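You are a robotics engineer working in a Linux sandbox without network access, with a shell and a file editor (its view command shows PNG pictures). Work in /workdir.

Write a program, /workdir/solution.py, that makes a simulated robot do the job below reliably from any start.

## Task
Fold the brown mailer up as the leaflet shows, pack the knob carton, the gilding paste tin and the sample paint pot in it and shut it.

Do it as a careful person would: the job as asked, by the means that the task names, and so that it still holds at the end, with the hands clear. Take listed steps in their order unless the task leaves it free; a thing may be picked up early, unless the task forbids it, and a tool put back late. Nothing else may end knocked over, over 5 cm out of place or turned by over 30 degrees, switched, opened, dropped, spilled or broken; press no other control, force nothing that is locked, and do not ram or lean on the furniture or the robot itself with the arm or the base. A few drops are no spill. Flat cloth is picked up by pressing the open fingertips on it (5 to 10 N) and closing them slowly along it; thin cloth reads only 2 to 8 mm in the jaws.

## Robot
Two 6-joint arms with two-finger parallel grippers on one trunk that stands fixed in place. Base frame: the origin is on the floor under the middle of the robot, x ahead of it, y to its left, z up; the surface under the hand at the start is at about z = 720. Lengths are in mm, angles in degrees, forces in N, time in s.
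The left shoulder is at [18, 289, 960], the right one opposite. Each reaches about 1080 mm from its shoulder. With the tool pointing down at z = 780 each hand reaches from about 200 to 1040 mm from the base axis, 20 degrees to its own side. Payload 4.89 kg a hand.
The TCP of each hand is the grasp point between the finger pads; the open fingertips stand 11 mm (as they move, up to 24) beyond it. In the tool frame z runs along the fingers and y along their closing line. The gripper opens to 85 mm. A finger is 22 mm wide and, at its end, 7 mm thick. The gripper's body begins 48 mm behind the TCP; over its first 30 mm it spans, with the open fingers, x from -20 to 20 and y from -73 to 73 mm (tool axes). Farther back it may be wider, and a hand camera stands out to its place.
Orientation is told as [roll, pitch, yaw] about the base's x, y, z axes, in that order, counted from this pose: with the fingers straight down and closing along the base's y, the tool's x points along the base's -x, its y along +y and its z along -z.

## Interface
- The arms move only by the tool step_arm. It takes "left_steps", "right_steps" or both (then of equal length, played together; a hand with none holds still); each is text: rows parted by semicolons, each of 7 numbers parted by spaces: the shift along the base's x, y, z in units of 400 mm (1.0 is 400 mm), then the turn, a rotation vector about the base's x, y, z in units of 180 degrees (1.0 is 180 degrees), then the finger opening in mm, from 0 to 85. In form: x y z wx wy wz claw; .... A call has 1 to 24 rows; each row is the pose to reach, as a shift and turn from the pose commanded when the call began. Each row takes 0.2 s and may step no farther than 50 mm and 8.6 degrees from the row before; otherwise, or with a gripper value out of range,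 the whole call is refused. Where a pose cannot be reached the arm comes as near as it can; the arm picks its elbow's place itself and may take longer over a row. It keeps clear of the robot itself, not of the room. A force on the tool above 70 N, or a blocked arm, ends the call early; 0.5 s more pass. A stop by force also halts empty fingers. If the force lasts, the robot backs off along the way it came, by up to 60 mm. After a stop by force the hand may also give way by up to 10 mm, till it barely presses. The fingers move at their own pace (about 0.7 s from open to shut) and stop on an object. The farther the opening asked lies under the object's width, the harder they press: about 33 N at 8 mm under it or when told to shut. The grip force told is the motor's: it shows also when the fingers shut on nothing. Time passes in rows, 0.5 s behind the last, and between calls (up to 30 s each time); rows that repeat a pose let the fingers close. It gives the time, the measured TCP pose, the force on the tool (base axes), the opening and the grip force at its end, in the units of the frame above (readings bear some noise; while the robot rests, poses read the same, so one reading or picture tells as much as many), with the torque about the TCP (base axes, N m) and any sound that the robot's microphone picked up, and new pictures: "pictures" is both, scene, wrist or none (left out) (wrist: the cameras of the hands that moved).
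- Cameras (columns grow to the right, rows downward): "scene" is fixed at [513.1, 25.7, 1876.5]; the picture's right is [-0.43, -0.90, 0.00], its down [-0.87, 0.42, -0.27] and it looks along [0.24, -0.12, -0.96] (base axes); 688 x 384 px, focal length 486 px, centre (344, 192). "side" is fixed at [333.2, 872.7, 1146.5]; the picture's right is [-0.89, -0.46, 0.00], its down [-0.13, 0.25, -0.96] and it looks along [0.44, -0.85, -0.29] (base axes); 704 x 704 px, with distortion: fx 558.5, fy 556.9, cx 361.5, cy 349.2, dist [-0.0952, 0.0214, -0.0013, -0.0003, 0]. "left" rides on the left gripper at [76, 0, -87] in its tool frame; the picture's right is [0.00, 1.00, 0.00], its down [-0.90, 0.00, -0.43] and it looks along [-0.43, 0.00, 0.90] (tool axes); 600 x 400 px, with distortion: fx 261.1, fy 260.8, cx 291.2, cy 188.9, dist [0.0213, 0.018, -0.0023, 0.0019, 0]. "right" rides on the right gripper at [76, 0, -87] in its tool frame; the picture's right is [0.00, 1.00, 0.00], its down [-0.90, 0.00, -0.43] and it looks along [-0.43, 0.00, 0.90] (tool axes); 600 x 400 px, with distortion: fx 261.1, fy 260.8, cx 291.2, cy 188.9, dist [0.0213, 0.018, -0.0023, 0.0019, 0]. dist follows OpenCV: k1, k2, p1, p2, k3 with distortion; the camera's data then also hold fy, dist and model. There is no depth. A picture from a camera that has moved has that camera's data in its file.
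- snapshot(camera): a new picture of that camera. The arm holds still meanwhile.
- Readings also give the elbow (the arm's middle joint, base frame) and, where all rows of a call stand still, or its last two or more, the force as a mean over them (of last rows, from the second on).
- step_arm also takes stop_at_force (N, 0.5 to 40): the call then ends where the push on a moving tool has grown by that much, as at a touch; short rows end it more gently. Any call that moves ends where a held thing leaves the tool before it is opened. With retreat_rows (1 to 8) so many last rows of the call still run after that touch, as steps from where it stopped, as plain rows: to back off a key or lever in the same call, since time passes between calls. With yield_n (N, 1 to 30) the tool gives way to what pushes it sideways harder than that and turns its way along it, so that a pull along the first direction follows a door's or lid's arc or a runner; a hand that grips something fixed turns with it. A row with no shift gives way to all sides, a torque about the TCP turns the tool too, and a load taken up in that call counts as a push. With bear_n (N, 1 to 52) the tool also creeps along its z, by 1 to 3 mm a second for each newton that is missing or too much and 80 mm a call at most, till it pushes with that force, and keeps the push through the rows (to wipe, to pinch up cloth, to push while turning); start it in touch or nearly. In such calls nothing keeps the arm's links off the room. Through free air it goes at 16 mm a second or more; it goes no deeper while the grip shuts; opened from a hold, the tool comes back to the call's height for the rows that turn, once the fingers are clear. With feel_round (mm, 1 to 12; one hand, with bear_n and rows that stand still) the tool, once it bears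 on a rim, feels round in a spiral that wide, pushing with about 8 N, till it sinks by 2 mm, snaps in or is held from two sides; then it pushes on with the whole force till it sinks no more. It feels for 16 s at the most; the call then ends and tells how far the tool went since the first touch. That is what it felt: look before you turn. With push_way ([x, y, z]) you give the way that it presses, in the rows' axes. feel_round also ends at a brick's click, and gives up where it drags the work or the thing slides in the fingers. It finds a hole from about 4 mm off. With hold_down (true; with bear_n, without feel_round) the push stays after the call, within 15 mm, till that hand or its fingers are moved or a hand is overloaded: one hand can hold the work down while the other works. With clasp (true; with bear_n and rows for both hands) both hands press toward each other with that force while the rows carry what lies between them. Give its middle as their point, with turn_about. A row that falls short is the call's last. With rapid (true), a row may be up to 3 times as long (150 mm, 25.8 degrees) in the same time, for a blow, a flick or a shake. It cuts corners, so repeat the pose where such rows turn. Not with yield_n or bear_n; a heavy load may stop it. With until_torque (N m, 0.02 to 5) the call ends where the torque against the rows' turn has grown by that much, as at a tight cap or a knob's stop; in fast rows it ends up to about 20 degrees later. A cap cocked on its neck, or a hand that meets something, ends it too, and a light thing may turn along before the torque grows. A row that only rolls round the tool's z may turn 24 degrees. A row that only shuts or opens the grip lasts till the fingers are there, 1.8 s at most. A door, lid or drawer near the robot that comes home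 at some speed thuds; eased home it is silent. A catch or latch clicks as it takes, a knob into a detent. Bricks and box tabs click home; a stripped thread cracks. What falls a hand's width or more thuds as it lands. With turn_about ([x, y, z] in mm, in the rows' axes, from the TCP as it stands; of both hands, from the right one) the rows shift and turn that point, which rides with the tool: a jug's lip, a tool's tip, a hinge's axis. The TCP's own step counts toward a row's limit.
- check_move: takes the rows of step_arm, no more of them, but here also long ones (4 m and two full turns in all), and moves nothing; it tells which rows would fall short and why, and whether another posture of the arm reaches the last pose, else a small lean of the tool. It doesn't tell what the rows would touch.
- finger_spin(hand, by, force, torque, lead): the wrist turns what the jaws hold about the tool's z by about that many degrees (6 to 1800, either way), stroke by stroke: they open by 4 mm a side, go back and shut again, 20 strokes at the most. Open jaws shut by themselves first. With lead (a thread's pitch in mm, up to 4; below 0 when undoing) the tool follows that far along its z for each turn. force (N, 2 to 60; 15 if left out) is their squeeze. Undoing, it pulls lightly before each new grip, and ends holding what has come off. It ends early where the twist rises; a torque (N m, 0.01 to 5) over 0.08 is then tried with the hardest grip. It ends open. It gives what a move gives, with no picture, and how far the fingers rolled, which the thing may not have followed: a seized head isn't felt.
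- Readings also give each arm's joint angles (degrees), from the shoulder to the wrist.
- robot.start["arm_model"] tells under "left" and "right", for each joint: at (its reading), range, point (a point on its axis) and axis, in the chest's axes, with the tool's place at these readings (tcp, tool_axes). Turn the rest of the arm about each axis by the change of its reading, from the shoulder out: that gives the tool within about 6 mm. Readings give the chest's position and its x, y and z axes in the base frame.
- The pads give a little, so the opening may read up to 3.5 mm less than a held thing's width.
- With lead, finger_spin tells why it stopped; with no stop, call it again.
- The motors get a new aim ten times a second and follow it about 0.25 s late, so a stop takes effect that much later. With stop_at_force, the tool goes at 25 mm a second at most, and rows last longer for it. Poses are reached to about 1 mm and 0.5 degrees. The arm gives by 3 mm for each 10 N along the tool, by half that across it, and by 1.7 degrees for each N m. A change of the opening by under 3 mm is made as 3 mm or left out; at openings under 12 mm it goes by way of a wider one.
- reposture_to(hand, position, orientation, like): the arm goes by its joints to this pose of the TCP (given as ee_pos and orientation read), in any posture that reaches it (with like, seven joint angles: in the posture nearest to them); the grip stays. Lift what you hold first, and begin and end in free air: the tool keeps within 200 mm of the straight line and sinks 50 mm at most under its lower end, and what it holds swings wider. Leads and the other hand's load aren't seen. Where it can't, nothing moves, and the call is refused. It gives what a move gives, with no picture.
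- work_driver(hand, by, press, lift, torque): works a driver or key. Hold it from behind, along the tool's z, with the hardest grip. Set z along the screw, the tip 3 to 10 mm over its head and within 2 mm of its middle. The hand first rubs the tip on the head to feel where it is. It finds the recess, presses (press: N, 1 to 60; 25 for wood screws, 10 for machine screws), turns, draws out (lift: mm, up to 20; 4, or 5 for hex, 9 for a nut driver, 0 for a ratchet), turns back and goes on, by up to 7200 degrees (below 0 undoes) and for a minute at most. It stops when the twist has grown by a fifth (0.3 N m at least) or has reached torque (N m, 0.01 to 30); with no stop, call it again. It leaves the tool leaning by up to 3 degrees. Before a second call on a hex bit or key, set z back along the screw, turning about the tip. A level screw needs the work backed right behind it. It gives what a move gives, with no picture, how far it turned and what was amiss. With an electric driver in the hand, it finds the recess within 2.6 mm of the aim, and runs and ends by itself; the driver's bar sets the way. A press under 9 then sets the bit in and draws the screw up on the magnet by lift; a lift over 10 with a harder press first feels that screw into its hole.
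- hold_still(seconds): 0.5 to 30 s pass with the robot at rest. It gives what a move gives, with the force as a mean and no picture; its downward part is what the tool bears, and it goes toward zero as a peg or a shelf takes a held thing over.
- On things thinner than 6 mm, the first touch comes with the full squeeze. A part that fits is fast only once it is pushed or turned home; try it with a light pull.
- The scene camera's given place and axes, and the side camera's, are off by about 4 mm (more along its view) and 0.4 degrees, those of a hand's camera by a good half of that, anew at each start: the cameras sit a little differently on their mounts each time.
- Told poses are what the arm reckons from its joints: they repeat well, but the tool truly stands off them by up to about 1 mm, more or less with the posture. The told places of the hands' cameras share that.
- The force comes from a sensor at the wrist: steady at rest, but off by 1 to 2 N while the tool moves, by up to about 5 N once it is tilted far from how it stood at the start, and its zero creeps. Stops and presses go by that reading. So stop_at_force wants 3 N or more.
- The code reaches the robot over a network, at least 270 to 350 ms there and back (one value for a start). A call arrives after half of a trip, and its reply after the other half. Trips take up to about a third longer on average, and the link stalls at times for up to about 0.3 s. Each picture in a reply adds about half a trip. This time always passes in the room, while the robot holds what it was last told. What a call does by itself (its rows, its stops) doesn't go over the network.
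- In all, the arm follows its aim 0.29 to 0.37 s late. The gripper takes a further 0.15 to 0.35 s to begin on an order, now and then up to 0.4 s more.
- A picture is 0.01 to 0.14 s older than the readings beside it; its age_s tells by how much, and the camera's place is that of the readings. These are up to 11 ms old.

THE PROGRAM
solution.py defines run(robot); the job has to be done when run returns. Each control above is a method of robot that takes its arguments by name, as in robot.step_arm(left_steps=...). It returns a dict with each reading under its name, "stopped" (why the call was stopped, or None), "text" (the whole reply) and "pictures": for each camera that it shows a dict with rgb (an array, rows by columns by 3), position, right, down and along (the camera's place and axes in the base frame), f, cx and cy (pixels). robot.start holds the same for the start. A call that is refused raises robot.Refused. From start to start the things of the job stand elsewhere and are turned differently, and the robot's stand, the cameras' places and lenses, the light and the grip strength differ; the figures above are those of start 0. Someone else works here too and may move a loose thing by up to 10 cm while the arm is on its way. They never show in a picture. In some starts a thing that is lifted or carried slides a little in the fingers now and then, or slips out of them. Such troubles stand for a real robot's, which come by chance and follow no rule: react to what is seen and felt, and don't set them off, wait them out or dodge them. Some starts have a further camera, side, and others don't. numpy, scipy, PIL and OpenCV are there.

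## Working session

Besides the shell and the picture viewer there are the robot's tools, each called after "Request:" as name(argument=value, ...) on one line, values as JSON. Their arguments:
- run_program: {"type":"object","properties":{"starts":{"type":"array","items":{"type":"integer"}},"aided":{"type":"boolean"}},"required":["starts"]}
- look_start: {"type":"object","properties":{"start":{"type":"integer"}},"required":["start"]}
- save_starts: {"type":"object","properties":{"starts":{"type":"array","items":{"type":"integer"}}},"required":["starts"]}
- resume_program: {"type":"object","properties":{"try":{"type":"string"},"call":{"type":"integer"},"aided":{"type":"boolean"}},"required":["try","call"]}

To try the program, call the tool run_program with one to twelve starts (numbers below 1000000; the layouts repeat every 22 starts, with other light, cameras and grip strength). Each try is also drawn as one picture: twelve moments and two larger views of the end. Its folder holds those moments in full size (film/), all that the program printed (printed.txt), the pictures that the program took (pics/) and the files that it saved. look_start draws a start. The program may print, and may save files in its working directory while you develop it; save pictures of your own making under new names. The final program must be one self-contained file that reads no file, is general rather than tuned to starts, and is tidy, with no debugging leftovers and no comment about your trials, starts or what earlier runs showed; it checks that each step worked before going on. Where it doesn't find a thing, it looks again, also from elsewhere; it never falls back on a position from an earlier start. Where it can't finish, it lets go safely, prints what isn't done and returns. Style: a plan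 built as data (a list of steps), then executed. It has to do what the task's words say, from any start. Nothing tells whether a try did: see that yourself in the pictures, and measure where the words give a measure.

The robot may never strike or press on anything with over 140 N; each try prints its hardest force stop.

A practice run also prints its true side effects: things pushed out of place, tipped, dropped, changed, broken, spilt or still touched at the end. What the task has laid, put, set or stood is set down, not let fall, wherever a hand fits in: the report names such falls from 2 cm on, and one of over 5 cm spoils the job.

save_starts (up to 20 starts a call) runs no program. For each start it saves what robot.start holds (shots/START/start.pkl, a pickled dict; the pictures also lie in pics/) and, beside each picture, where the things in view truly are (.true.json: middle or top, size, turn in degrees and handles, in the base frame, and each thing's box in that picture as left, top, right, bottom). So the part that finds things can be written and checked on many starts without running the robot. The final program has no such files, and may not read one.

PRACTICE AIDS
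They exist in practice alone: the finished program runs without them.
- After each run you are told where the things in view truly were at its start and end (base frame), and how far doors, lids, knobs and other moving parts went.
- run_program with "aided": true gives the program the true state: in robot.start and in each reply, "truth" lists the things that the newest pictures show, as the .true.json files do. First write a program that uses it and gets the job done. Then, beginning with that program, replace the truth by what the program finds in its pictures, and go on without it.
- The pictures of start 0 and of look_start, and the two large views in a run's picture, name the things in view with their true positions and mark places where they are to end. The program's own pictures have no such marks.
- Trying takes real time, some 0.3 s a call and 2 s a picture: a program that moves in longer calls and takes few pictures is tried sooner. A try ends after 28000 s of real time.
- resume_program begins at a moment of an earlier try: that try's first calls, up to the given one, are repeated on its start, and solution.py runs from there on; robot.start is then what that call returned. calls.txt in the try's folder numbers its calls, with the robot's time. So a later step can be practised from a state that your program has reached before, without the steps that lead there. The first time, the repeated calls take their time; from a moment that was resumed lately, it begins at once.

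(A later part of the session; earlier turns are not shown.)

```bash
cd /workdir; ls; wc -l src/*.py; cat src/a_model.py src/c_arms.py
```

```text
log.txt
pics
runs
shots
solution.py
src
start0
tmp
  155 src/a_model.py
  232 src/b_vision.py
  190 src/c_arms.py
   67 src/d_job.py
  128 src/e_place.py
  270 src/f_fold.py
   93 src/g_pack.py
  112 src/h_shut.py
   90 src/p_plan.py
 1337 total
"""Fold the brown mailer as its leaflet shows, pack the three goods in it and shut it.

Lengths are in mm, angles in degrees, forces in N. Most places are told in the mailer's own
frame: u runs across it (to the robot's right once it lies square), v towards the lid, z up
from the table. A side is -1 (left) or +1 (right).
"""
import re
from collections import namedtuple
from functools import partial

import cv2
import numpy as np
from scipy.ndimage import map_coordinates, uniform_filter1d
from scipy.spatial.transform import Rotation

TABLE = 720.0
UP = np.array([0.0, 0.0, 1.0])
LEFT, RIGHT = -1, 1
HAND = {LEFT: "left", RIGHT: "right"}


class Setback(Exception):
    """A step did not go as it should."""


def require(condition, complaint):
    if not condition:
        raise Setback(complaint)


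# ---------------------------------------------------------------- geometry

def sind(angle):
    return np.sin(np.radians(angle))


def cosd(angle):
    return np.cos(np.radians(angle))


def unit(vector):
    return np.asarray(vector, float) / np.linalg.norm(vector)


def heading(azimuth):
    return np.array([cosd(azimuth), sind(azimuth), 0.0])


def wrap(angle, period=360):
    return (angle + period / 2) % period - period / 2


def turn(axis, angle):
    return cv2.Rodrigues(unit(axis) * np.radians(angle))[0]


# ---------------------------------------------------------------- the mailer

CARD = 3.0
Panel = namedtuple("Panel", "parent hinge azimuth outline")


def mirrored(outline):
    return [(-u, v) for u, v in reversed(outline)]


def symmetric(outline):
    return outline + mirrored(outline)


def cut_blank():
    """The panels of the flat blank: each with a point on its crease and the way it points."""
    panels = {
        "base": Panel(None, (0, 0), 0, symmetric([(93.3, -56.5), (93.3, 56.5)])),
        "front wall": Panel("base", (0, -56.5), -90, symmetric([(90, -114), (90, -56.5)])),
        "back wall": Panel("base", (0, 56.5), 90, symmetric([(90, 56.5), (90, 114.7)])),
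        "lid": Panel("back wall", (0, 114.7), 90, symmetric([(81.7, 114.7), (81.7, 224.4)])),
        "tuck": Panel("lid", (0, 224.4), 90,
                      symmetric([(76.5, 224.4), (76.5, 260), (72, 270.6), (61.5, 275)])),
    }
    ear = [(90, 59.5), (139, 59.5), (141, 61.5), (141, 97.5), (117, 110.5), (90, 112)]
    right_half = [
        ("front ear", "front wall", 90, [(u, -v) for u, v in reversed(ear)]),
        ("back ear", "back wall", 90, ear),
        ("outer wall", "base", 93.3, [(93.3, -58), (151.3, -58), (151.3, 58), (93.3, 58)]),
        ("wall top", "outer wall", 151.3, [(151.3, -54), (158, -54), (158, 54), (151.3, 54)]),
        ("inner wall", "wall top", 158, [(158, -54), (213.5, -51), (213.5, 51), (158, 54)]),
        ("wing", "lid", 81.7, [(81.7, 116), (100, 123), (115, 138), (127, 158), (130, 170),
                               (130, 199), (88, 214), (81.7, 220)]),
    ]
    for side, hand in HAND.items():
        for name, parent, crease, outline in right_half:
            panels[f"{hand} {name}"] = Panel(
                parent if parent in panels else f"{hand} {parent}", (side * crease, 0),
                90 - 90 * side, outline if side > 0 else mirrored(outline))
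    return panels


def rim_points(outline, spacing=5.0):
    """Points along an anticlockwise outline, each with the outward direction there."""
    points, normals = [], []
    for start, end in zip(outline, outline[1:] + outline[:1]):
        edge = np.subtract(end, start)
        count = max(1, round(np.linalg.norm(edge) / spacing))
        points += [start + edge * (k + 0.5) / count for k in range(count)]
        normals += [unit([edge[1], -edge[0]])] * count
    return np.array(points), np.array(normals)


PANELS = cut_blank()
RIMS = {name: rim_points(panel.outline) for name, panel in PANELS.items()}


class Mailer:
    """Where the mailer lies, and how far each crease is folded."""

    def __init__(self, x, y, yaw, folds=None):
        self.origin = np.array([x, y, TABLE])
        self.yaw = wrap(yaw)
        self.axes = turn(UP, yaw)
        self.folds = dict.fromkeys(list(PANELS)[1:], 0.0) | (folds or {})

    def changed(self, shift=(0, 0), spin=0, folds=None):
        return Mailer(*(self.origin[:2] + shift), self.yaw + spin, self.folds | (folds or {}))

    def point(self, u, v, z=0):
        return self.origin + self.axes @ (u, v, z)

    def local(self, point):
        return (point - self.origin) @ self.axes

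    def placements(self):
        """For each panel, the rotation and shift that take its flat middle plane to the room."""
        placed = {"base": (self.axes, self.origin + UP * CARD / 2)}
        for name, angle in self.folds.items():
            panel = PANELS[name]
            axes, shift = placed[panel.parent]
            fold = turn(heading(panel.azimuth - 90), angle)
            hinge = np.array([*panel.hinge, 0])
            placed[name] = (axes @ fold, shift + axes @ (hinge - fold @ hinge))
        return placed

    def faces(self):
        """The corners of each panel, on both of its faces."""
        return [np.vstack([np.array(PANELS[name].outline) @ axes[:, :2].T + shift + axes[:, 2] * z
                           for z in (-CARD / 2, CARD / 2)])
                for name, (axes, shift) in self.placements().items()]

    def rims(self):
        """Rim points of all panels, with the outward direction and the panel's normal."""
        parts = [(RIMS[name][0] @ axes[:, :2].T + shift, RIMS[name][1] @ axes[:, :2].T,
                  np.tile(axes[:, 2], (len(RIMS[name][0]), 1)))
                 for name, (axes, shift) in self.placements().items()]
        return [np.vstack(part) for part in zip(*parts)]



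# ---------------------------------------------------------------- moving the hands

Pose = namedtuple("Pose", "position axes opening", defaults=(None, None, None))
STAY = Pose()
FINGERS_DOWN = np.diag([-1.0, 1.0, -1.0])
REACH = 23.5  # from the TCP to the shut fingertips


def reach(opening):
    return np.interp(opening, [0, 15, 30, 45, 60, 70, 85], [REACH, 23.8, 23.1, 21.4, 18.6, 16.1, 11])


def tilted(azimuth, angle, camera):
    """Tool axes: fingers down, the camera on the given side, the wrist then leant to azimuth."""
    x = heading(camera)
    return turn(heading(azimuth + 90), angle) @ np.column_stack([x, np.cross(-UP, x), -UP])


def upright(camera=-90):
    return tilted(0, 0, camera)


def pitched(angle):
    """The turn that leans the wrist towards the front of the mailer."""
    return turn((1, 0, 0), angle)


def aim(point, axes, opening=None, tip=(0, 0, REACH)):
    """The pose that puts a point of the tool, usually the shut fingertips, on the given point."""
    return Pose(np.asarray(point, float) - axes @ tip, axes, opening)


def shifted(pose, shift):
    return pose._replace(position=pose.position + shift)


def lean_and_spin(side, axes):
    """An orientation as a lean and a spin about the vertical that stays in the wrist's range."""
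    lean = np.cross(-UP, axes[:, 2])
    lean *= np.arctan2(np.linalg.norm(lean), -axes[2, 2]) / (np.linalg.norm(lean) + 1e-12)
    spun = cv2.Rodrigues(-lean)[0] @ axes @ FINGERS_DOWN
    spin = np.degrees(np.arctan2(spun[1, 0], spun[0, 0]))
    return np.r_[np.degrees(lean[:2]), wrap(spin - 35 * side) + 35 * side]


def orientation(lean_x, lean_y, spin):
    lean = cv2.Rodrigues(np.radians([lean_x, lean_y, 0.0]))[0]
    return lean @ turn(UP, spin) @ FINGERS_DOWN


class Arms:
    """The two hands. Poses and forces are told in `frame`, a Mailer; speeds in mm a row."""

    def __init__(self, robot, frame):
        self.robot, self.frame, self.reply = robot, frame, robot.start
        self.aims = {side: self.measured(side, min(self.width(side), 85)) for side in HAND}
        self.pushes = {}
        self.clicks = 0

    def reading(self, side, name):
        return np.array(self.reply[f"{HAND[side]}_{name}"], float)

    def measured(self, side, opening):
        axes = Rotation.from_euler("xyz", self.reading(side, "orientation"), degrees=True)
        return Pose(self.reading(side, "ee_pos"), axes.as_matrix() @ FINGERS_DOWN, opening)

    def width(self, side):
        return float(self.reading(side, "gripper_width"))

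    def force(self, side):
        return self.reading(side, "contact_force") @ self.frame.axes

    def local(self, pose):
        return Pose(self.frame.local(pose.position), self.frame.axes.T @ pose.axes, pose.opening)

    def pose(self, side):
        return self.local(self.aims[side])

    def lag(self, side):
        return np.linalg.norm(self.reading(side, "ee_pos") - self.aims[side].position)

    def take_stock(self, side):
        """Count further moves from where the hand really is."""
        self.aims[side] = self.measured(side, self.aims[side].opening)

    def rows(self, side, path, speed):
        position, axes, opening = self.aims[side]
        start, rows = np.r_[position, lean_and_spin(side, axes)], []
        for pose in path:
            end = start.copy()
            if pose.position is not None:
                end[:3] = self.frame.point(*pose.position)
            if pose.axes is not None:
                end[3:] = lean_and_spin(side, self.frame.axes @ pose.axes)
            if pose.opening is not None:
                opening = pose.opening
            way = end - start
            angle = np.linalg.norm(way[3:5]) + abs(way[5])
            count = int(np.ceil(max(np.linalg.norm(way[:3]) / speed, angle / 8.4, 1) - 1e-6))
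            rows += [Pose(row[:3], orientation(*row[3:]), opening)
                     for row in np.linspace(start, end, count + 1)[1:]]
            start = end
        return rows

    def as_text(self, side, rows):
        position, axes, _ = self.aims[side]
        numbers = [[*(row.position - position) / 400,
                    *Rotation.from_matrix(row.axes @ axes.T).as_rotvec() / np.pi, row.opening]
                   for row in rows]
        return "; ".join(" ".join(f"{number:.5f}" for number in row) for row in numbers)

    def move(self, paths, speed=40, carrying=False, **options):
        """Lead each hand through its poses. Tells whether a touch that was asked for ended it."""
        rows = {side: self.rows(side, path, speed) for side, path in paths.items()}
        count = max(map(len, rows.values()))
        for first in range(0, count, 24):
            part = {side: (own + own[-1:] * count)[first:min(first + 24, count)]
                    for side, own in rows.items()}
            steps = {f"{HAND[side]}_steps": self.as_text(side, part[side]) for side in part}
            self.reply = self.robot.step_arm(**steps, **options)
            self.clicks += "click" in str(self.reply.get("heard"))
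            self.aims.update({side: own[-1] for side, own in part.items()})
            stopped = self.reply["stopped"]
            short = "bear_n" not in options and max(map(self.lag, part)) > 30
            if stopped or short or "bear_n" in options:
                for side in part:
                    self.take_stock(side)
            if stopped and "held thing left" in stopped:
                require(not carrying, "the load slipped out of the fingers")
                done = first + int(re.search(r"\d+", stopped + "1")[0])
                rest = {side: list(map(self.local, own[done:] or own[-1:]))
                        for side, own in rows.items()}
                return self.move(rest, speed, **options)
            if stopped or short:
                require(stopped, "a hand fell short of its way")
                require("stop_at_force" in options, f"a hand was stopped: {stopped}")
                return True
        return False

    def travel(self, paths, speed=40):
        """Move to poses in free air, and make up for what earlier pushes have left over."""
        self.move(paths, speed)
        ends = {side: self.pose(side) for side in paths}
        astray = {side: [ends[side]] for side in paths if self.lag(side) > 2}
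        for side in paths:
            if self.lag(side) > 0.9:
                self.take_stock(side)
        if astray:
            self.move(astray, speed)

    def ease(self, side):
        """Stop pressing, so that the hand does not leap forward once it is free."""
        here = self.measured(side, self.aims[side].opening)
        self.move({side: [self.local(here), STAY]}, 10)

    def touch(self, side, pose, force=3):
        return self.move({side: [pose]}, 3, stop_at_force=force)

    def grip(self, side, opening):
        self.move({side: [Pose(opening=opening)]})
        return self.width(side)

    def bear(self, side, force, way=-UP):
        """Push on what the hand touches, and keep the push while the other hand works."""
        self.pushes[side] = unit(way)
        self.move({side: [STAY] * 5}, bear_n=force, hold_down=True,
                  push_way=[float(part) for part in self.frame.axes @ unit(way)])

    def hold_down(self, side, u, v, axes, force, brace=(0, 0), height=70, thickness=CARD):
        """Pin something to the table. The push slants to make up for the give of the arm."""
        spot = np.array([u, v, thickness])
        clearance = 7 + 11 * np.hypot(*axes[:2, 2])
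        self.travel({side: [aim(spot - axes[:, 2] * height, axes, 0),
                            aim(spot + clearance * UP, axes)]})
        require(self.touch(side, aim((u, v, -3), axes), 4), "nothing under the holding hand")
        self.bear(side, force, np.array([0.02 + 0.1 * side, -0.26, -1]) + (*brace, 0))

    def back_off(self, side, distance=70):
        """End a push, if there is one, and draw the hand back along its fingers."""
        position, axes, _ = self.pose(side)
        position = position - 20 * self.pushes.pop(side, np.zeros(3))
        self.move({side: [Pose(position), Pose(position - distance * axes[:, 2])]}, 20)
        self.take_stock(side)

    def view(self, camera, reply=None):
        """What a camera shows now, or showed in an earlier reply."""
        reply = reply or self.robot.snapshot(camera=camera)
        return View(reply["pictures"][camera], self.reply.get(f"{camera}_gripper_width"))
```

```bash
cd /workdir; cat src/d_job.py src/e_place.py src/f_fold.py
```

```text
# ---------------------------------------------------------------- keeping track

STATION = Mailer(540, 0, -90)  # where both hands work well on the mailer
FROM_ABOVE = [Pose(place, upright(), 0) for place in ((0, -20, 250), (70, -50, 290), (-70, -50, 290))]
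GOOD_FIT, FAIR_FIT = 0.75, 0.6
Fit = namedtuple("Fit", "share mailer")


def parked(side):
    return Pose(np.array([side * 260, -40, 170]), upright(), 0)


class Job:
    """The arms, and what is known of the mailer and of the right hand's camera."""

    def __init__(self, robot):
        self.arms = Arms(robot, STATION)
        self.mailer = STATION
        self.mount = np.zeros(6)

    def park(self, *sides):
        """Take the hands up, out to their sides and round the lid to the front."""
        paths = {}
        for side in sides or HAND:
            u, v, z = self.arms.pose(side).position
            paths[side] = [Pose((u, v, max(z, 160))), Pose((side * 260, v, max(z, 160))),
                           parked(side)]
        self.arms.travel(paths)

    def view_from(self, pose):
        self.arms.travel({RIGHT: [pose]})
        view = self.arms.view("right")
        view.remount(self.mount)
        return view

    def explain(self, view, mailer, expected):
        """The state of the mailer that fits the view best, and how well it does."""
        trials = [search_folds(view, start, expected)
                  for start in (mailer.changed(folds=expected), mailer)]
        mailer = max(trials, key=view.agreement)
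        loose = [name for name, angle in mailer.folds.items()
                 if angle > 8 or name in expected or (name == "lid" and angle != 0)]
        mailer, _, share = fit_mailer([view], mailer, loose)
        return Fit(share, mailer)

    def look(self, expected=None, lookouts=FROM_ABOVE):
        """Measure the mailer afresh; the expected creases may stand at any angle."""
        expected = expected or {}
        self.park()
        folded = {name: angle for name, angle in self.mailer.folds.items() if angle > 8}
        fits = []
        for lookout in lookouts:
            view = self.view_from(lookout)
            fits.append(self.explain(view, self.mailer, expected))
            if fits[-1].share < GOOD_FIT:
                moved = search_place([view], self.mailer.changed(folds=expected), range(-40, 41, 4))
                moved = moved.changed(folds=self.mailer.folds)
                fits += [self.explain(view, moved, names) for names in (expected, folded | expected)]
            best = max(fits, key=lambda fit: fit.share)
            if best.share >= GOOD_FIT:
                break
        self.arms.travel({RIGHT: [parked(RIGHT)]})
        require(best.share >= FAIR_FIT, "the mailer cannot be made out")
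        self.mailer = self.arms.frame = best.mailer
        return view


# ---------------------------------------------------------------- laying the blank square

PIVOT = (0, 45)  # the middle of the flat blank's weight
# Pairs of edge points, each with the way to push there, that turn the blank anticlockwise.
COUPLES = [(((185, -52.5), 90), ((-185, 52.5), -90)),
           (((76.5, 243), 180), ((-141, -80), 0)),
           (((70, -114), 90), ((-109, 206.5), -70))]


def find_blank(job):
    """Find the flat blank anywhere on the bench, then measure it from above."""
    if job.mailer is STATION:
        views = [job.arms.view(name, job.arms.robot.start) for name in ("scene", "right", "left")]
        job.mailer = search_place(views, STATION, range(0, 360, 4))
    job.arms.frame = STATION
    job.arms.travel({LEFT: [shifted(parked(LEFT), (-40, 0, 60))]})
    for offset in ((0, -30, 330), (80, -120, 360), (-60, -60, 290)):
        middle = STATION.local(job.mailer.point(*PIVOT))
        view = job.view_from(Pose(middle + offset, upright(), 0))
        mailer, _, share = fit_mailer([view], job.mailer, mount=job.mount)
        if share < GOOD_FIT:
            found = search_place([view, job.arms.view("scene")], job.mailer, range(0, 360, 4))
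            mailer, _, share = fit_mailer([view], found, mount=job.mount)
        if share >= GOOD_FIT:
            job.mailer = mailer
            return view
    raise Setback("the blank is not to be seen")


def cloth_on(mailer, view):
    """If a cloth lies over the blank's edge, a spot on it that is clear of the blank."""
    points, outward, _ = mailer.rims()
    covered = view.sample(view.cloth, view.project(points + 3 * outward)) > 0.5
    if covered.sum() < 2:
        return None
    middle = points[covered].mean(axis=0)
    spots = np.array([middle + radius * heading(azimuth)
                      for radius in (22, 30, 40) for azimuth in range(0, 360, 15)])
    spots = spots[[np.linalg.norm(points - spot, axis=1).min() > 19 for spot in spots]]
    depth = view.sample(cv2.GaussianBlur(view.cloth, (0, 0), 5), view.project(spots + 10 * UP))
    return spots[np.argmax(depth - 0.01 * np.linalg.norm(spots - middle, axis=1))]


def misplacement(mailer):
    """How far the blank has to be shifted, and turned, to lie at the station."""
    return (STATION.point(*PIVOT) - mailer.point(*PIVOT)) @ STATION.axes, wrap(-90 - mailer.yaw)


def drag_blank(arms, mailer, shift, cloth):
    """Pull the blank along under the shut fingertips, which slip a little on it.

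    A cloth that lies on it is pinned meanwhile, so that it stays where it is.
    """
    side = RIGHT if cloth is None else LEFT
    if cloth is not None:
        arms.hold_down(RIGHT, *STATION.local(cloth)[:2], tilted(-60, 25, -90), 15, thickness=45)
    start = STATION.local(mailer.point(0, 30, CARD)) + 12 * unit(shift)
    arms.travel({side: [aim(start + 80 * UP, upright(), 0), aim(start + 8 * UP, upright())]})
    require(arms.touch(side, aim(start - 5 * UP, upright())), "no card under the hand")
    pressed = shifted(arms.pose(side), -UP * (6 if cloth is None else 14))
    arms.move({side: [pressed, shifted(pressed, shift / 0.72), STAY]}, 20)
    arms.back_off(side)
    if cloth is not None:
        arms.back_off(RIGHT, 150)


def turn_blank(arms, mailer, angle):
    """Turn the blank about its middle, pushing on two cut edges, as far as the hands can."""
    choices = []
    for couple in COUPLES:
        couple = [((np.sign(angle) * u, v), way if angle > 0 else 180 - way)
                  for (u, v), way in couple]
        couple.sort(key=lambda push: -mailer.point(*push[0])[1])
        x, y, _ = mailer.point(*couple[0][0]) - mailer.point(*couple[1][0])
        skew = np.degrees(np.arctan2(-x, y))
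        part = np.clip(skew + angle, -55, 55) - skew
        if abs(skew) <= 55:
            choices.append((abs(angle - part) + 0.01 * max(abs(skew), abs(skew + part)), part, couple))
    _, part, couple = min(choices, key=lambda choice: choice[0])

    def paths(*moments):
        """Each moment: the turn so far, the fingertips' gap to the edges, and their height."""
        poses = {side: [] for side in HAND}
        for side, (spot, way) in zip(HAND, couple):
            camera = way + 180 * round((180 - mailer.yaw - part / 2 - way) / 180)
            for spin, gap, height in moments:
                tip = (*spot, levels[side] + height) - (11 + gap) * heading(way) - (*PIVOT, 0)
                poses[side].append(aim(turn(UP, spin) @ tip + (*PIVOT, 0), upright(camera + spin), 0))
        return poses

    arms.frame, levels = mailer, dict.fromkeys(HAND, 0)
    arms.travel(paths((0, 14, 90), (0, 14, 8)))
    for side, (low,) in paths((0, 14, -5)).items():
        require(arms.touch(side, low), "no table under the hand")
        levels[side] = arms.pose(side).position[2] - REACH
        require(levels[side] < 6, "something is in the way")
    spins = np.linspace(0, part, int(abs(part) / 4) + 2)
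    arms.move(paths((0, 14, 0.6), (0, 0, 0.6)), 4)
    arms.move(paths(*[(spin, 0, 0.6) for spin in spins], (part, 0, 0.6)), 14)
    arms.travel(paths((part, 5, 3), (part, 10, 130)))


def lay_square(job):
    for _ in range(10):
        view = find_blank(job)
        shift, angle = misplacement(job.mailer)
        if np.linalg.norm(shift) > (40 if abs(angle) > 4 else 25):
            drag_blank(job.arms, job.mailer, shift, cloth_on(job.mailer, view))
            job.mailer = job.mailer.changed((STATION.axes @ shift)[:2])
        elif abs(angle) > 4:
            turn_blank(job.arms, job.mailer, angle)
        else:
            job.arms.frame = job.mailer
            return
    raise Setback("the blank does not come square")


def calibrate(job):
    """See the blank from three sides: what does not agree is the error of the camera's mount."""
    require(job.arms.frame is job.mailer is not STATION, "the blank does not lie square")
    views = [job.view_from(pose) for pose in (Pose((0, 10, 300), upright(-90), 0),
                                              Pose((0, 50, 260), upright(90), 0),
                                              Pose((20, 30, 220), upright(0), 0))]
    mailer, mount, share = fit_mailer(views, job.mailer, mount=job.mount)
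    require(share >= FAIR_FIT, "the views of the blank do not agree")
    job.mailer, job.arms.frame, job.mount = mailer, mailer, mount


# ---------------------------------------------------------------- folding the tray

FLAP = ("outer wall", "wall top", "inner wall")


def both(side, angle, *names):
    return {f"{HAND[side]} {name}": angle for name in names}


def at_edge(hinge, azimuth, radius, angle, lean, above=0):
    """The fingertips' leading edge at a panel that points to azimuth and is raised by angle."""
    raised = turn(heading(azimuth - 90), angle)
    point = np.array([*hinge, CARD / 2]) + raised @ (radius * heading(azimuth) + above * UP)
    return aim(point, tilted(azimuth, lean, azimuth), 0, (-11, 0, REACH))


def pry(arms, side, hinge, azimuth, length, angle, force):
    """Lift a flat panel by its cut edge: the fingertips press on that, and friction takes it up."""
    def edge(angle, beyond, above):
        return at_edge(hinge, azimuth, length + beyond, angle, 2, above)

    outward = heading(azimuth)
    arms.travel({side: [edge(0, 8, 70), edge(0, 8, 6)]})
    zero = arms.force(side)
    require(arms.touch(side, edge(0, 8, -5)), "no table under the hand")
    level = (arms.pose(side).position - edge(0, 8, -1.1).position) * UP
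    bite = force / 3.5
    for _ in range(4):
        arms.move({side: [shifted(edge(0, -bite, -1), level), STAY, STAY]}, 4)
        lack = force - (arms.force(side) - zero) @ outward
        if abs(lack) < 2.5:
            break
        bite += np.clip(lack / 3, -3, 4)
    offset = level - outward * (bite - force / 3)
    arms.move({side: [shifted(edge(a, -force / 3, -1), offset) for a in range(5, angle + 1, 5)]}, 4)
    arms.travel({side: [shifted(edge(angle, 15, 0), offset)]}, 10)


def swing(hinge, azimuth, length, angles, leans, overlap):
    """Poses in which the fingertips, a little way under a panel, push it up through the angles."""
    poses = []
    for angle in angles:
        lean = np.interp(angle, *leans)
        slant = min(angle + lean, 90)
        pose = at_edge(hinge, azimuth, length - overlap * sind(slant), angle, lean,
                       -CARD / 2 - overlap * cosd(slant))
        lowest = min((pose.position + pose.axes @ (x, 0, REACH))[2] for x in (-11, 11))
        poses.append(shifted(pose, max(0, 3 - lowest) * UP))
    return poses


def fold_front_wall(job):
    arms, wall, leans = job.arms, ((25, -56.5), -90), ((30, 70), (0, 45))
    arms.hold_down(LEFT, 0, 30, tilted(160, 30, -90), 45, brace=(0, -0.2))
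    if job.mailer.folds["front wall"] < 12:
        pry(arms, RIGHT, *wall, 57.5, 45, 22)
    else:
        arms.travel({RIGHT: [at_edge(*wall, 75, 0, 0, 90)]})
    push = swing(*wall, 57.5, [15, 25, 40, 55, 70, 85, 100, 115, 133, 133], leans, 10)
    arms.move({RIGHT: [at_edge(*wall, 69.5, 0, 0, 4), *push]}, 12)
    arms.travel({RIGHT: [*swing(*wall, 57.5, [110, 90, 70, 60], leans, 10),
                         aim((40, -110, 110), upright())]}, 25)
    job.park(RIGHT)
    arms.back_off(LEFT)


def start_back_crease(job):
    """The back wall has no free edge: pin it, and tip the base up by the front wall instead."""
    def tipped(angle, opening=None):
        axes = tilted(90, 0.6 * angle, 0)
        return aim((40, 56.5 - 113 * cosd(angle), CARD / 2 + 113 * sind(angle)), axes, opening,
                   (0, 0, 38))

    arms = job.arms
    arms.hold_down(LEFT, -55, 90, tilted(140, 30, 180), 25)
    arms.travel({RIGHT: [shifted(tipped(0, 85), 70 * UP), tipped(0)]})
    require(arms.grip(RIGHT, 0) > 1, "the front wall is not between the fingers")
    arms.move({RIGHT: [tipped(angle) for angle in (10, 20, 30, 40, 50, 60, 70, 70, 55, 40)]}, 15,
              carrying=True)
    arms.back_off(LEFT, 150)
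    arms.move({RIGHT: [tipped(angle) for angle in (30, 20, 10, 0)],
               LEFT: [aim((-220, 0, 150), tilted(180, 40, -90))]}, 15)
    arms.grip(RIGHT, 60)
    arms.back_off(RIGHT)


def hold_flap(arms, side):
    arms.hold_down(side, side * 132, 0, tilted(90 - 90 * side, 38, -90), 25)


def fold_back_wall(job):
    """Push the lid over from behind, which folds the crease below it."""
    def behind(angle):
        gap = CARD / 2 + 11 * sind(angle) + max(37 * cosd(angle), -5 * cosd(angle))
        return aim((108, 56.5 + 128 * cosd(angle) + gap * sind(angle),
                    max(12, CARD / 2 + 128 * sind(angle) - gap * cosd(angle))), axes)

    arms, axes = job.arms, tilted(0, 45, -90)
    hold_flap(arms, LEFT)
    arms.travel({RIGHT: [aim((200, 130, 130), axes, 0), aim((155, 180, 14), axes)]}, 25)
    arms.move({RIGHT: [behind(a) for a in (15, 25, 35, 45, 60, 75, 90, 105, 120, 130, 139, 139)]}, 25)
    arms.travel({RIGHT: [*map(behind, (120, 100, 80, 60)), aim((200, 130, 110), axes)]}, 30)
    arms.back_off(LEFT)


# Fingertip paths round the ears of one side: u, v, z, and the wrist's lean along u and v.
BACK_EAR = [(185, 100, 80, 45, 0), (128, 95, 16, 45, 0), (130, 60, 16, 42, -8),
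            (122, 35, 16, 35, -15), (100, 20, 14, 15, -22), (75, 22, 14, 5, -22),
            (60, 32, 14, 0, -20), (56, 39, 14, 0, -15), (72, 20, 14, 0, -15),
            (65, -5, 90, 0, -12), (128, -60, 100, 0, 0)]
FRONT_EAR = [(140, -110, 90, 15, -10), (128, -95, 14, 15, -10), (130, -60, 14, 25, -10),
             (122, -35, 16, 32, 0), (100, -20, 15, 25, 8), (75, -22, 14, 12, 10),
             (60, -32, 14, 0, 10), (56, -39, 14, 0, 8), (72, -20, 14, 0, 0), (65, -5, 90, 0, 0)]


def fold_ears(job, side):
    arms = job.arms
    hold_flap(arms, -side)
    for name, path in (("back ear", BACK_EAR), ("front ear", FRONT_EAR)):
        if job.mailer.folds[f"{HAND[side]} {name}"] < 65:
            poses = [aim((side * u, v, z),
                         tilted(np.degrees(np.arctan2(lv, side * lu)), np.hypot(lu, lv), -90), 0)
                     for u, v, z, lu, lv in path]
            arms.travel({side: poses[:2]})
            arms.move({side: poses[2:8]}, 14)
            arms.travel({side: poses[8:]}, 25)
    arms.back_off(-side)


def caging(side, outer, inner, along, opening):
    """The fingers round the inner wall of a side flap, so far along it from its crease.

    Outer and inner wall rise at the given angles, and the latter lies on the lower finger.
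    """
    def rising(angle):
        return np.array([side * cosd(angle), 0, sind(angle)])

    tip = (side * 93.3, 0, CARD / 2) + 64.7 * rising(outer) + along * rising(inner)
    return aim(tip + 4 * rising(inner - 90), tilted(0, side * (90 - max(inner, 40)), -90), opening,
               (0, -side * opening / 2, reach(opening)))


def raise_flap(job, side):
    """Lift the long side flap off the table and crease it at the base."""
    arms, azimuth = job.arms, 90 - 90 * side
    outer, top, inner = (job.mailer.folds[name] for name in both(side, 0, *FLAP))
    arms.hold_down(-side, -side * 20, 0, tilted(azimuth + 180, 9, -90), 40,
                   brace=(side * 0.15, 0), height=100)
    inner += outer + top
    if inner < 12:
        pry(arms, side, (side * 154.6, 0), azimuth, 58.9, 55, 17)
        outer, inner = 0, 23
    beside, inner = caging(side, outer, inner - 11, 68, 40), max(inner, 40)
    arms.travel({side: [shifted(beside, 70 * UP), beside]})
    arms.move({side: [caging(side, outer, inner, 16, opening) for opening in (40, 30, 20, 9, 9, 9)]}, 10)
    arms.move({side: [caging(side, angle, np.interp(angle, [outer, 90], [inner, 90]), 16, 9)
                      for angle in np.linspace(outer, 99, 12)] + [STAY] * 2}, 12)
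    arms.travel({side: [caging(side, 80, 85, 16, 9), caging(side, 60, 75, 16, 30),
                        caging(side, 50, 70, 100, 30)]}, 20)
    arms.back_off(-side, 100)


def hold_ears(arms, side):
    """Stand front and back wall upright by pressing down on the tops of their ears.

    Gives the pose in which the fingers just rest there.
    """
    def on_ears(wall):
        slant, lean = wall - 50, np.interp(wall, [72, 88], [0, 10])
        opening = min(85, 2 * (52 - 61.5 * sind(slant)))
        v = (56.5 - 54.5 * sind(slant)) * sind(lean) / max(np.tan(np.radians(slant)), 0.3)
        u = np.interp(wall, [62, 82], [95, 88])
        return aim((side * u, v, CARD / 2 + 54.5 * cosd(slant)),
                   tilted(-90, lean, 90 - 90 * side), opening, (0, 0, reach(opening)))

    start = on_ears(55)
    arms.travel({side: [shifted(start, 90 * UP)._replace(opening=85), Pose(start.position + 14 * UP)]})
    zero = arms.force(side)
    path = [on_ears(wall) for wall in (55, 55, 58, 62, 66, 70, 74, 78, 82, 86, 90, 92, 92)]
    arms.move({side: [shifted(pose, -2 * UP) for pose in path for _ in range(2)]
               + [shifted(path[-1], -16 * UP), STAY]}, 4)
    require((arms.force(side) - zero)[2] > 20, "the fingers slipped off the ears")
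    return path[-1]


def over_wall(u, z, opening, pitch=15):
    return aim((u, 0, z), pitched(pitch) @ upright(), opening)


def hold_wall(arms, side, pitch=15):
    """Hold the tray down by its finished side wall."""
    arms.travel({side: [over_wall(side * 90, z, 36, pitch) for z in (100, 24)]})
    require(5 < arms.grip(side, 0) < 16, "the side wall is not between the fingers")
    arms.bear(side, 25)


def release_wall(arms, side):
    arms.pushes.pop(side)
    arms.grip(side, 36)


def astride(side, u, z, opening, lean):
    """The outer fingertip at u and z, the fingers closing across a side wall."""
    return aim((side * u, 0, z), pitched(15) @ tilted(0, side * lean, -90), opening,
               (0, -side * opening / 2, reach(opening)))


# The shut fingertips' way under a raised flap, and then over it: u, z, and the lean outwards.
UNDER_FLAP = [(200, 18, 26), (185, 28, 34), (160, 36, 42), (135, 44, 45), (112, 51, 40), (96, 52, 30)]
OVER_FLAP = [(107, 52, 25), (103, 68, 18), (100, 75, 10), (89, 73, 3), (86, 68, 0), (83, 62, 0),
             (82, 58, 0), (78, 62, 0), (68, 64, 0), (68, 64, 0), (85, 75, 5), (150, 80, 25)]


def bend_flap(job, side):
    """Push a raised flap up against the ears, and crease it over their tops."""
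    def under_flap(u, z, lean):
        azimuth = 90 - 90 * side
        return aim((side * u, 0, z), pitched(15 * (u < 120)) @ tilted(azimuth, lean, azimuth), 0,
                   (-11, 0, REACH))

    arms = job.arms
    arms.travel({side: [under_flap(230, 90, 18), under_flap(*UNDER_FLAP[0])]})
    arms.move({side: [under_flap(*row) for row in UNDER_FLAP]}, 14)
    arms.move({side: [astride(side, u, z, 0, lean) for u, z, lean in OVER_FLAP]}, 8)
    job.mailer = job.mailer.changed(folds=dict(zip(both(side, 0, *FLAP), (50, 45, 35))))


# The outer fingertip's u and z, the opening, and the lean outwards. That finger keeps the outer
# wall up against the ears, while the inner one rolls the flap over and down.
RAISE = [(185, 29, 48, 48), (135, 36, 48, 48), (112, 44, 48, 48), (97, 47, 48, 46), (97, 47, 48, 30),
         (97, 46, 48, 15)]
ROLL = [(98, 45, 48, 3), (98, 38, 44, 0), (98, 27, 36, 0), (97, 17, 30, 0), (96, 13, 24, 0),
        (95, 13, 17, 0)]


def roll_wall(job, side):
    """Roll the flap over the ears, pinch it, and stroke it down until its tabs click in."""
    def press_ears(depth):
        if side == LEFT:
            arms.move({RIGHT: [shifted(on_ears, -depth * UP), STAY]}, 4)

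    def pinched(opening):
        arms.move({side: [astride(side, 95, 13, opening, 0)] * 4 + [astride(side, 90, 13, 0, 0)]}, 8)
        return arms.grip(side, 0) < 12

    arms = job.arms
    on_ears = (hold_ears if side == LEFT else hold_wall)(arms, -side)
    if job.mailer.folds[f"{HAND[side]} wall top"] < 25:
        bend_flap(job, side)
    beside = astride(side, *RAISE[0])
    arms.travel({side: [shifted(beside, (side * 30, 0, 50)), beside]})
    arms.move({side: [astride(side, *row) for row in RAISE]}, 12)
    press_ears(6)
    arms.move({side: [pose for row in ROLL for pose in (astride(side, *row), STAY, STAY)]}, 8)
    require(any(map(pinched, (11, 26, 26))), "the inner wall has not come down")
    for depth in (16, 5, 4):
        if not arms.clicks:
            arms.move({side: [shifted(arms.pose(side), -depth * UP), STAY]}, 3)
    arms.ease(side)
    arms.grip(side, 40)
    arms.travel({side: [over_wall(side * 90, 85, 40), over_wall(side * 90, 75, 0, 12),
                        STAY, STAY, over_wall(side * 90, 70, 0, 12)]})
    arms.move({side: [over_wall(side * 90, 50, 0, 12), STAY]}, 4)
    arms.back_off(side, 50)
    press_ears(-10)
    if side == RIGHT:
        release_wall(arms, LEFT)
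    arms.back_off(-side)
```

```bash
cd /workdir; cat src/g_pack.py src/h_shut.py src/p_plan.py
```

```text
# ---------------------------------------------------------------- packing

# The grip is how far above its bottom the fingertips hold a good. The wrist leans away from the
# standing lid, the more so the nearer the good's spot in the tray lies to it.
Good = namedtuple("Good", "name top width grip spot lean")
GOODS = [Good("knob carton", Top(34, 60, 28, False), 34, 11, (-33, -8), 10),
         Good("gilding paste tin", Top(35, None, 20, True), 43, 6.5, (26, 25), 22),
         Good("sample paint pot", Top(40, None, 33, False), 40, 15, (30, -22), 6)]
BOARD = 9.0  # thickness of the board that the goods wait on
VANTAGES = [(470, 230, 390), (270, 170, 360), (480, 20, 330), (330, 320, 330), (150, -60, 340)]
GATE = (165, -25)  # beside the tray, where a good is lifted over the wall
SEEN = 0.93


def find_good(job, good):
    """Search for a good from afar and measure it from close above. Also gives its neighbours."""
    job.arms.frame = STATION
    for vantage in VANTAGES:
        view = job.view_from(Pose(vantage, upright(), 0))
        view.clear &= view.silhouette(job.mailer) == 0
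        rough = {other: find_top(view, other.top, BOARD, STATION.point(*vantage[:2]), 290, 2)
                 for other in GOODS[GOODS.index(good):]}
        if rough[good].score < SEEN:
            continue
        place = rough.pop(good).place
        height = 170 if abs(job.mailer.local(place)[0]) > 160 else 260
        view = job.view_from(Pose(STATION.local(place) + (0, 45, height), upright(), 0))
        view.clear &= view.silhouette(job.mailer) == 0
        place = find_top(view, good.top, BOARD, place, 110, 2).place
        around = view.project(place + 36 * np.array([heading(a) for a in range(0, 360, 10)]))
        floor = BOARD if np.median(view.sample(view.card, around)) > 0 else 0
        close = find_top(view, good.top, floor, place, 10, 1)
        if close.score >= SEEN:
            return close, [other.place for other in rough.values() if other.score >= SEEN]
    raise Setback(f"the {good.name} is not to be seen")


def holding(good, place, camera=-90, opening=None):
    """The pose in which the hand holds a good whose bottom is at the place."""
    return aim(place + good.grip * UP, tilted(camera, good.lean, camera), opening,
               (0, 0, reach(good.width)))


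def set_down(arms, side, depth, opening):
    """Lower what the hand holds until it stands, and let go of it."""
    arms.move({side: [shifted(arms.pose(side), -depth * UP)]}, 3, True, stop_at_force=3)
    arms.grip(side, min(opening, 85))


def pack(job, good):
    arms = job.arms
    sighting, neighbours = find_good(job, good)
    arms.frame = job.mailer
    place, gate = job.mailer.local(sighting.place), np.array([*GATE, 0.0])
    neighbours = sorted((job.mailer.local(other) - place for other in neighbours), key=np.linalg.norm)
    camera = -90
    if good.top.length:
        camera = sighting.azimuth - job.mailer.yaw
    elif neighbours:
        camera = np.degrees(np.arctan2(neighbours[0][1], neighbours[0][0]))
    camera = wrap(camera + 70, 180) - 70

    arms.travel({RIGHT: [holding(good, place + 80 * UP, camera, good.width + 20),
                         holding(good, place + 40 * UP, camera)]})
    require(not arms.move({RIGHT: [holding(good, place, camera)]}, 5, stop_at_force=4),
            f"the fingers met something on their way round the {good.name}")
    require(-2.5 < arms.grip(RIGHT, good.width - 4) - good.width < 4,
            f"the {good.name} is not between the fingers")

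    way = np.linspace(0, gate - place, 50)[:, :2]
    crowded = any(np.linalg.norm(way - other[:2], axis=1).min() < 75 for other in neighbours)
    height = UP * (47 if crowded else 20)
    spot = np.array([*good.spot, CARD])
    over_wall = [holding(good, gate + 73 * UP), holding(good, spot + 70 * UP)]
    arms.move({RIGHT: [holding(good, place * (1, 1, 0) + height, camera), STAY,
                       holding(good, gate + height), STAY, over_wall[0], STAY, STAY,
                       over_wall[1], STAY]}, 25, True)
    require(arms.width(RIGHT) > good.width - 2.5, f"the {good.name} is no longer in the hand")
    if arms.move({RIGHT: [holding(good, spot + 14 * UP)]}, 5, True, stop_at_force=4):
        arms.move({RIGHT: [over_wall[1], STAY, STAY, over_wall[0], STAY,
                           holding(good, gate + (40, 0, 20))]}, 25, True)
        raise Setback(f"there is no room for the {good.name}")
    set_down(arms, RIGHT, 20, good.width + 6)
    arms.travel({RIGHT: [shifted(arms.pose(RIGHT), 80 * UP), STAY, over_wall[0]]}, 25)


def check_packed(job, good):
    sighting = find_top(job.look(), good.top, CARD, job.mailer.origin, 80, 1)
    u, v, _ = job.mailer.local(sighting.place)
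    require(sighting.score >= SEEN and abs(u) < 70 and abs(v) < 42,
            f"the {good.name} is not in the tray")


# ---------------------------------------------------------------- shutting the lid

LID_HINGE = (57.5, 59.7)  # v and z
LID_LENGTH, LID_HALF_WIDTH = 109.7, 81.7


def by_lid(u, along, ahead, angle=0):
    """A point so far along the lid from its hinge, and so far ahead of its inner side."""
    return np.array([u, *LID_HINGE]) + pitched(angle) @ (0, -ahead, along)


def at_wing(side, beyond, ahead, opening, along=56):
    """From the side, with the front finger's pad so far beyond the wing's crease and ahead."""
    azimuth = 90 - 90 * side
    return aim(by_lid(side * (LID_HALF_WIDTH + beyond), along, ahead - opening / 2),
               tilted(azimuth, 55, azimuth), opening, (0, 0, reach(opening)))


# Fingertip paths: beyond the crease, ahead of the lid, and for the pinch the opening.
WING_SWEEP = [(37, -22), (36, 0), (32, 16), (22, 28), (10, 35), (-2, 36), (-13, 34), (-13, 34)]
WING_PINCH = [(25, 29, 45), (-2, 29, 45), (-14, 28, 45), (-24, 21, 40), (-31, 12, 30),
              (-33, 8, 14), (-33, 4.5, 6)]
TUCK = [(36, -5), (31, 10), (21, 22), (10, 29), (0, 33), (-9, 35), (-9, 35)]


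def pinch_wing(arms, side):
    """Sweep a wing round, then press it flat against the lid, so that it rests turned well in."""
    arms.travel({side: [at_wing(side, 110, -22, 0, 90), at_wing(side, *WING_SWEEP[0], 0)]})
    arms.move({side: [at_wing(side, *row, 0) for row in WING_SWEEP[1:]]}, 10)
    arms.travel({side: [at_wing(side, 45, 20, 0), at_wing(side, 50, 29, 45), STAY, STAY]}, 20)
    arms.move({side: [at_wing(side, *row) for row in WING_PINCH]}, 10)
    require(2 < arms.grip(side, 0) < 14, "the wing is not between the fingers")


def release_wing(arms, side):
    arms.move({side: [at_wing(side, -33, 15, 30)] * 4
               + [at_wing(side, -20, 28, 50), at_wing(side, 40, 28, 50)]}, 15)


def fold_lid_flaps(job):
    """Fold the wings and the tuck forward. The left hand steadies the lid by its wing."""
    def at_tuck(beyond, ahead, u=-5):
        return aim(by_lid(u, LID_LENGTH + beyond, ahead), upright(0), 0)

    arms = job.arms
    hold_wall(arms, RIGHT, 32)
    pinch_wing(arms, LEFT)
    release_wall(arms, RIGHT)
    arms.back_off(RIGHT)
    arms.travel({RIGHT: [over_wall(230, 110, 45)]})
    pinch_wing(arms, RIGHT)
    release_wing(arms, RIGHT)
    arms.travel({RIGHT: [at_wing(RIGHT, 60, -10, 0, 190), at_tuck(75, -25, 20), at_tuck(36, -20)]})
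    arms.move({RIGHT: [at_tuck(*row) for row in TUCK]}, 10)
    arms.travel({RIGHT: [at_tuck(15, 35), at_tuck(70, 25), at_tuck(70, 25, 200)]}, 25)
    release_wing(arms, LEFT)


FROM_THE_SIDE = [Pose((190, 25, 320), tilted(0, 24, -90), 0),
                 Pose((220, -10, 300), tilted(0, 30, -90), 0)]


def check_lid_flaps(job):
    """The wings show from above; lid and tuck, which stand edge on there, from the side."""
    wings = {"left wing": 100, "right wing": 100}
    job.look(wings | {"tuck": 50})
    job.look({"lid": 0, "tuck": 50}, FROM_THE_SIDE)
    require(min(map(job.mailer.folds.get, wings)) > 85, "a wing is not turned in")
    require(job.mailer.folds["tuck"] > 35, "the tuck is not folded")


# The lid's angle, and where the front finger holds the tuck: beyond the lid's end and ahead.
ARC = [(10, -4, 29), (20, -5, 29), (30, -6, 29), (40, -8, 28), (50, -10, 28), (58, -11, 28),
       (62, -11, 28), (65, -12, 28), (67, -13, 28), (69, -14, 28)]
# The lid's angle, how far along it the rear finger presses, the opening, and the wrist's pitch.
PRESS = [(72, 82, 44, 20), (80, 85, 44, 0), (86, 85, 44, -8), (89, 92, 20, -8), (90, 100, 0, 0)]


def shut_lid(job):
    """Lead the lid over by its corner, the tuck held in; once that is inside, press it home."""
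    def at_corner(angle, beyond, ahead, slack=1):
        opening = (max(ahead, 28) + 1.5) / cosd(angle / 2) + slack
        return aim(by_lid(-5, LID_LENGTH + beyond, ahead, angle), pitched(angle / 2) @ upright(0),
                   opening, (0, opening / 2, reach(opening)))

    def on_lid(angle, along, opening, pitch):
        return aim(by_lid(-5, along, -CARD / 2, angle), pitched(pitch) @ upright(0), opening,
                   (0, -opening / 2, reach(opening)))

    def behind(gap, z=25, u=-5):
        return aim((u, 68.2 + gap, z), tilted(125, 45, 125), 0)

    arms, start = job.arms, np.clip(job.mailer.folds["lid"], 0, 55)
    arms.travel({LEFT: [behind(50, 110, -190), behind(40, 60), behind(8)],
                 RIGHT: [shifted(parked(RIGHT), 120 * UP)]})
    arms.travel({RIGHT: [at_corner(start, 75, 10, 15)]})
    arms.move({LEFT: [behind(-1)],
               RIGHT: [at_corner(start, *row)
                       for row in ((55, 15, 15), (32, 26, 15), (10, 30, 10), (-3, 30, 4))]}, 10)
    arms.move({RIGHT: [at_corner(*row) for row in ARC if row[0] > start] + [STAY] * 2}, 6)
    arms.move({RIGHT: [pose for row in PRESS for pose in (on_lid(*row), STAY, STAY)]}, 8)
    arms.touch(RIGHT, shifted(arms.pose(RIGHT), -12 * UP), 20)
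    arms.back_off(RIGHT)
    arms.travel({LEFT: [behind(40, 80)]})


def check_shut(job):
    """A lid that was pressed home and whose tuck is not inside springs half open again."""
    job.look({"lid": 90, "tuck": 90}, FROM_THE_SIDE)
    require(job.mailer.folds["lid"] > 76, "the lid is not shut")


# ---------------------------------------------------------------- the plan

Step = namedtuple("Step", "title action check")
TRIES = 4


def folded(angles):
    """The check that the creases rest at about the given angles, or beyond."""
    def check(job):
        job.look(angles)
        short = [name for name, angle in angles.items() if job.mailer.folds[name] < angle - 15]
        require(not short, f"not folded far enough: {', '.join(short)}")
    return check


def check_rolled(job, side):
    """Locked tabs are heard rather than seen; but only they keep the walls upright."""
    if job.arms.clicks:
        job.mailer = job.mailer.changed(folds=both(side, 90, *FLAP, "front ear", "back ear"))
    folded(both(side, 90, "outer wall") | {"front wall": 90, "back wall": 90})(job)
    require(job.arms.clicks, "the tabs have not clicked in")


PLAN = [
    Step("lay the blank square", lay_square, calibrate),
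    Step("fold the front wall up", fold_front_wall, folded({"front wall": 72})),
    Step("start the back wall's crease", start_back_crease, folded({"back wall": 28})),
    Step("fold the back wall up", fold_back_wall, folded({"back wall": 66})),
    *(Step(f"fold the {HAND[side]} ears in", partial(fold_ears, side=side),
           folded(both(side, 85, "front ear", "back ear"))) for side in (RIGHT, LEFT)),
    *(Step(f"raise the {HAND[side]} flap", partial(raise_flap, side=side),
           folded(both(side, 45, "outer wall") | both(side, 10, "wall top", "inner wall")))
      for side in (RIGHT, LEFT)),
    *(Step(f"roll the {HAND[side]} wall in", partial(roll_wall, side=side),
           partial(check_rolled, side=side))
      for side in (LEFT, RIGHT)),
    *(Step(f"pack the {good.name}", partial(pack, good=good), partial(check_packed, good=good))
      for good in GOODS),
    Step("fold the lid's wings and tuck", fold_lid_flaps, check_lid_flaps),
    Step("shut the lid", shut_lid, check_shut),
]


def release(arms, side):
    """Set down what the hand carries, and open it if it is shut on something."""
    arms.ease(side)
    width, opening = arms.width(side), arms.aims[side].opening
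    if 25 < opening < width - 1:
        set_down(arms, side, 90, width + 6)
    elif 2 < width < 25 or opening < width - 1:
        arms.grip(side, min(width + 25, 85))


def let_go(arms):
    for action in (release, Arms.back_off):
        for side in HAND:
            try:
                action(arms, side)
            except (Setback, arms.robot.Refused) as trouble:
                print(f"  while letting go: {trouble}")


def carry_out(job, step):
    job.arms.clicks = 0
    for _ in range(TRIES):
        print(step.title)
        try:
            step.action(job)
        except Setback as setback:
            print(f"  setback: {setback}")
            let_go(job.arms)
        try:
            return step.check(job)
        except Setback as setback:
            print(f"  check failed: {setback}")
    raise Setback(f"{TRIES} tries did not do it")


def run(robot):
    job = Job(robot)
    for index, step in enumerate(PLAN):
        try:
            carry_out(job, step)
        except (Setback, robot.Refused) as trouble:
            print(f"Giving up ({trouble}). Not done: {'; '.join(s.title for s in PLAN[index:])}.")
            let_go(job.arms)
            return
    print("The mailer is folded, packed and shut.")
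```

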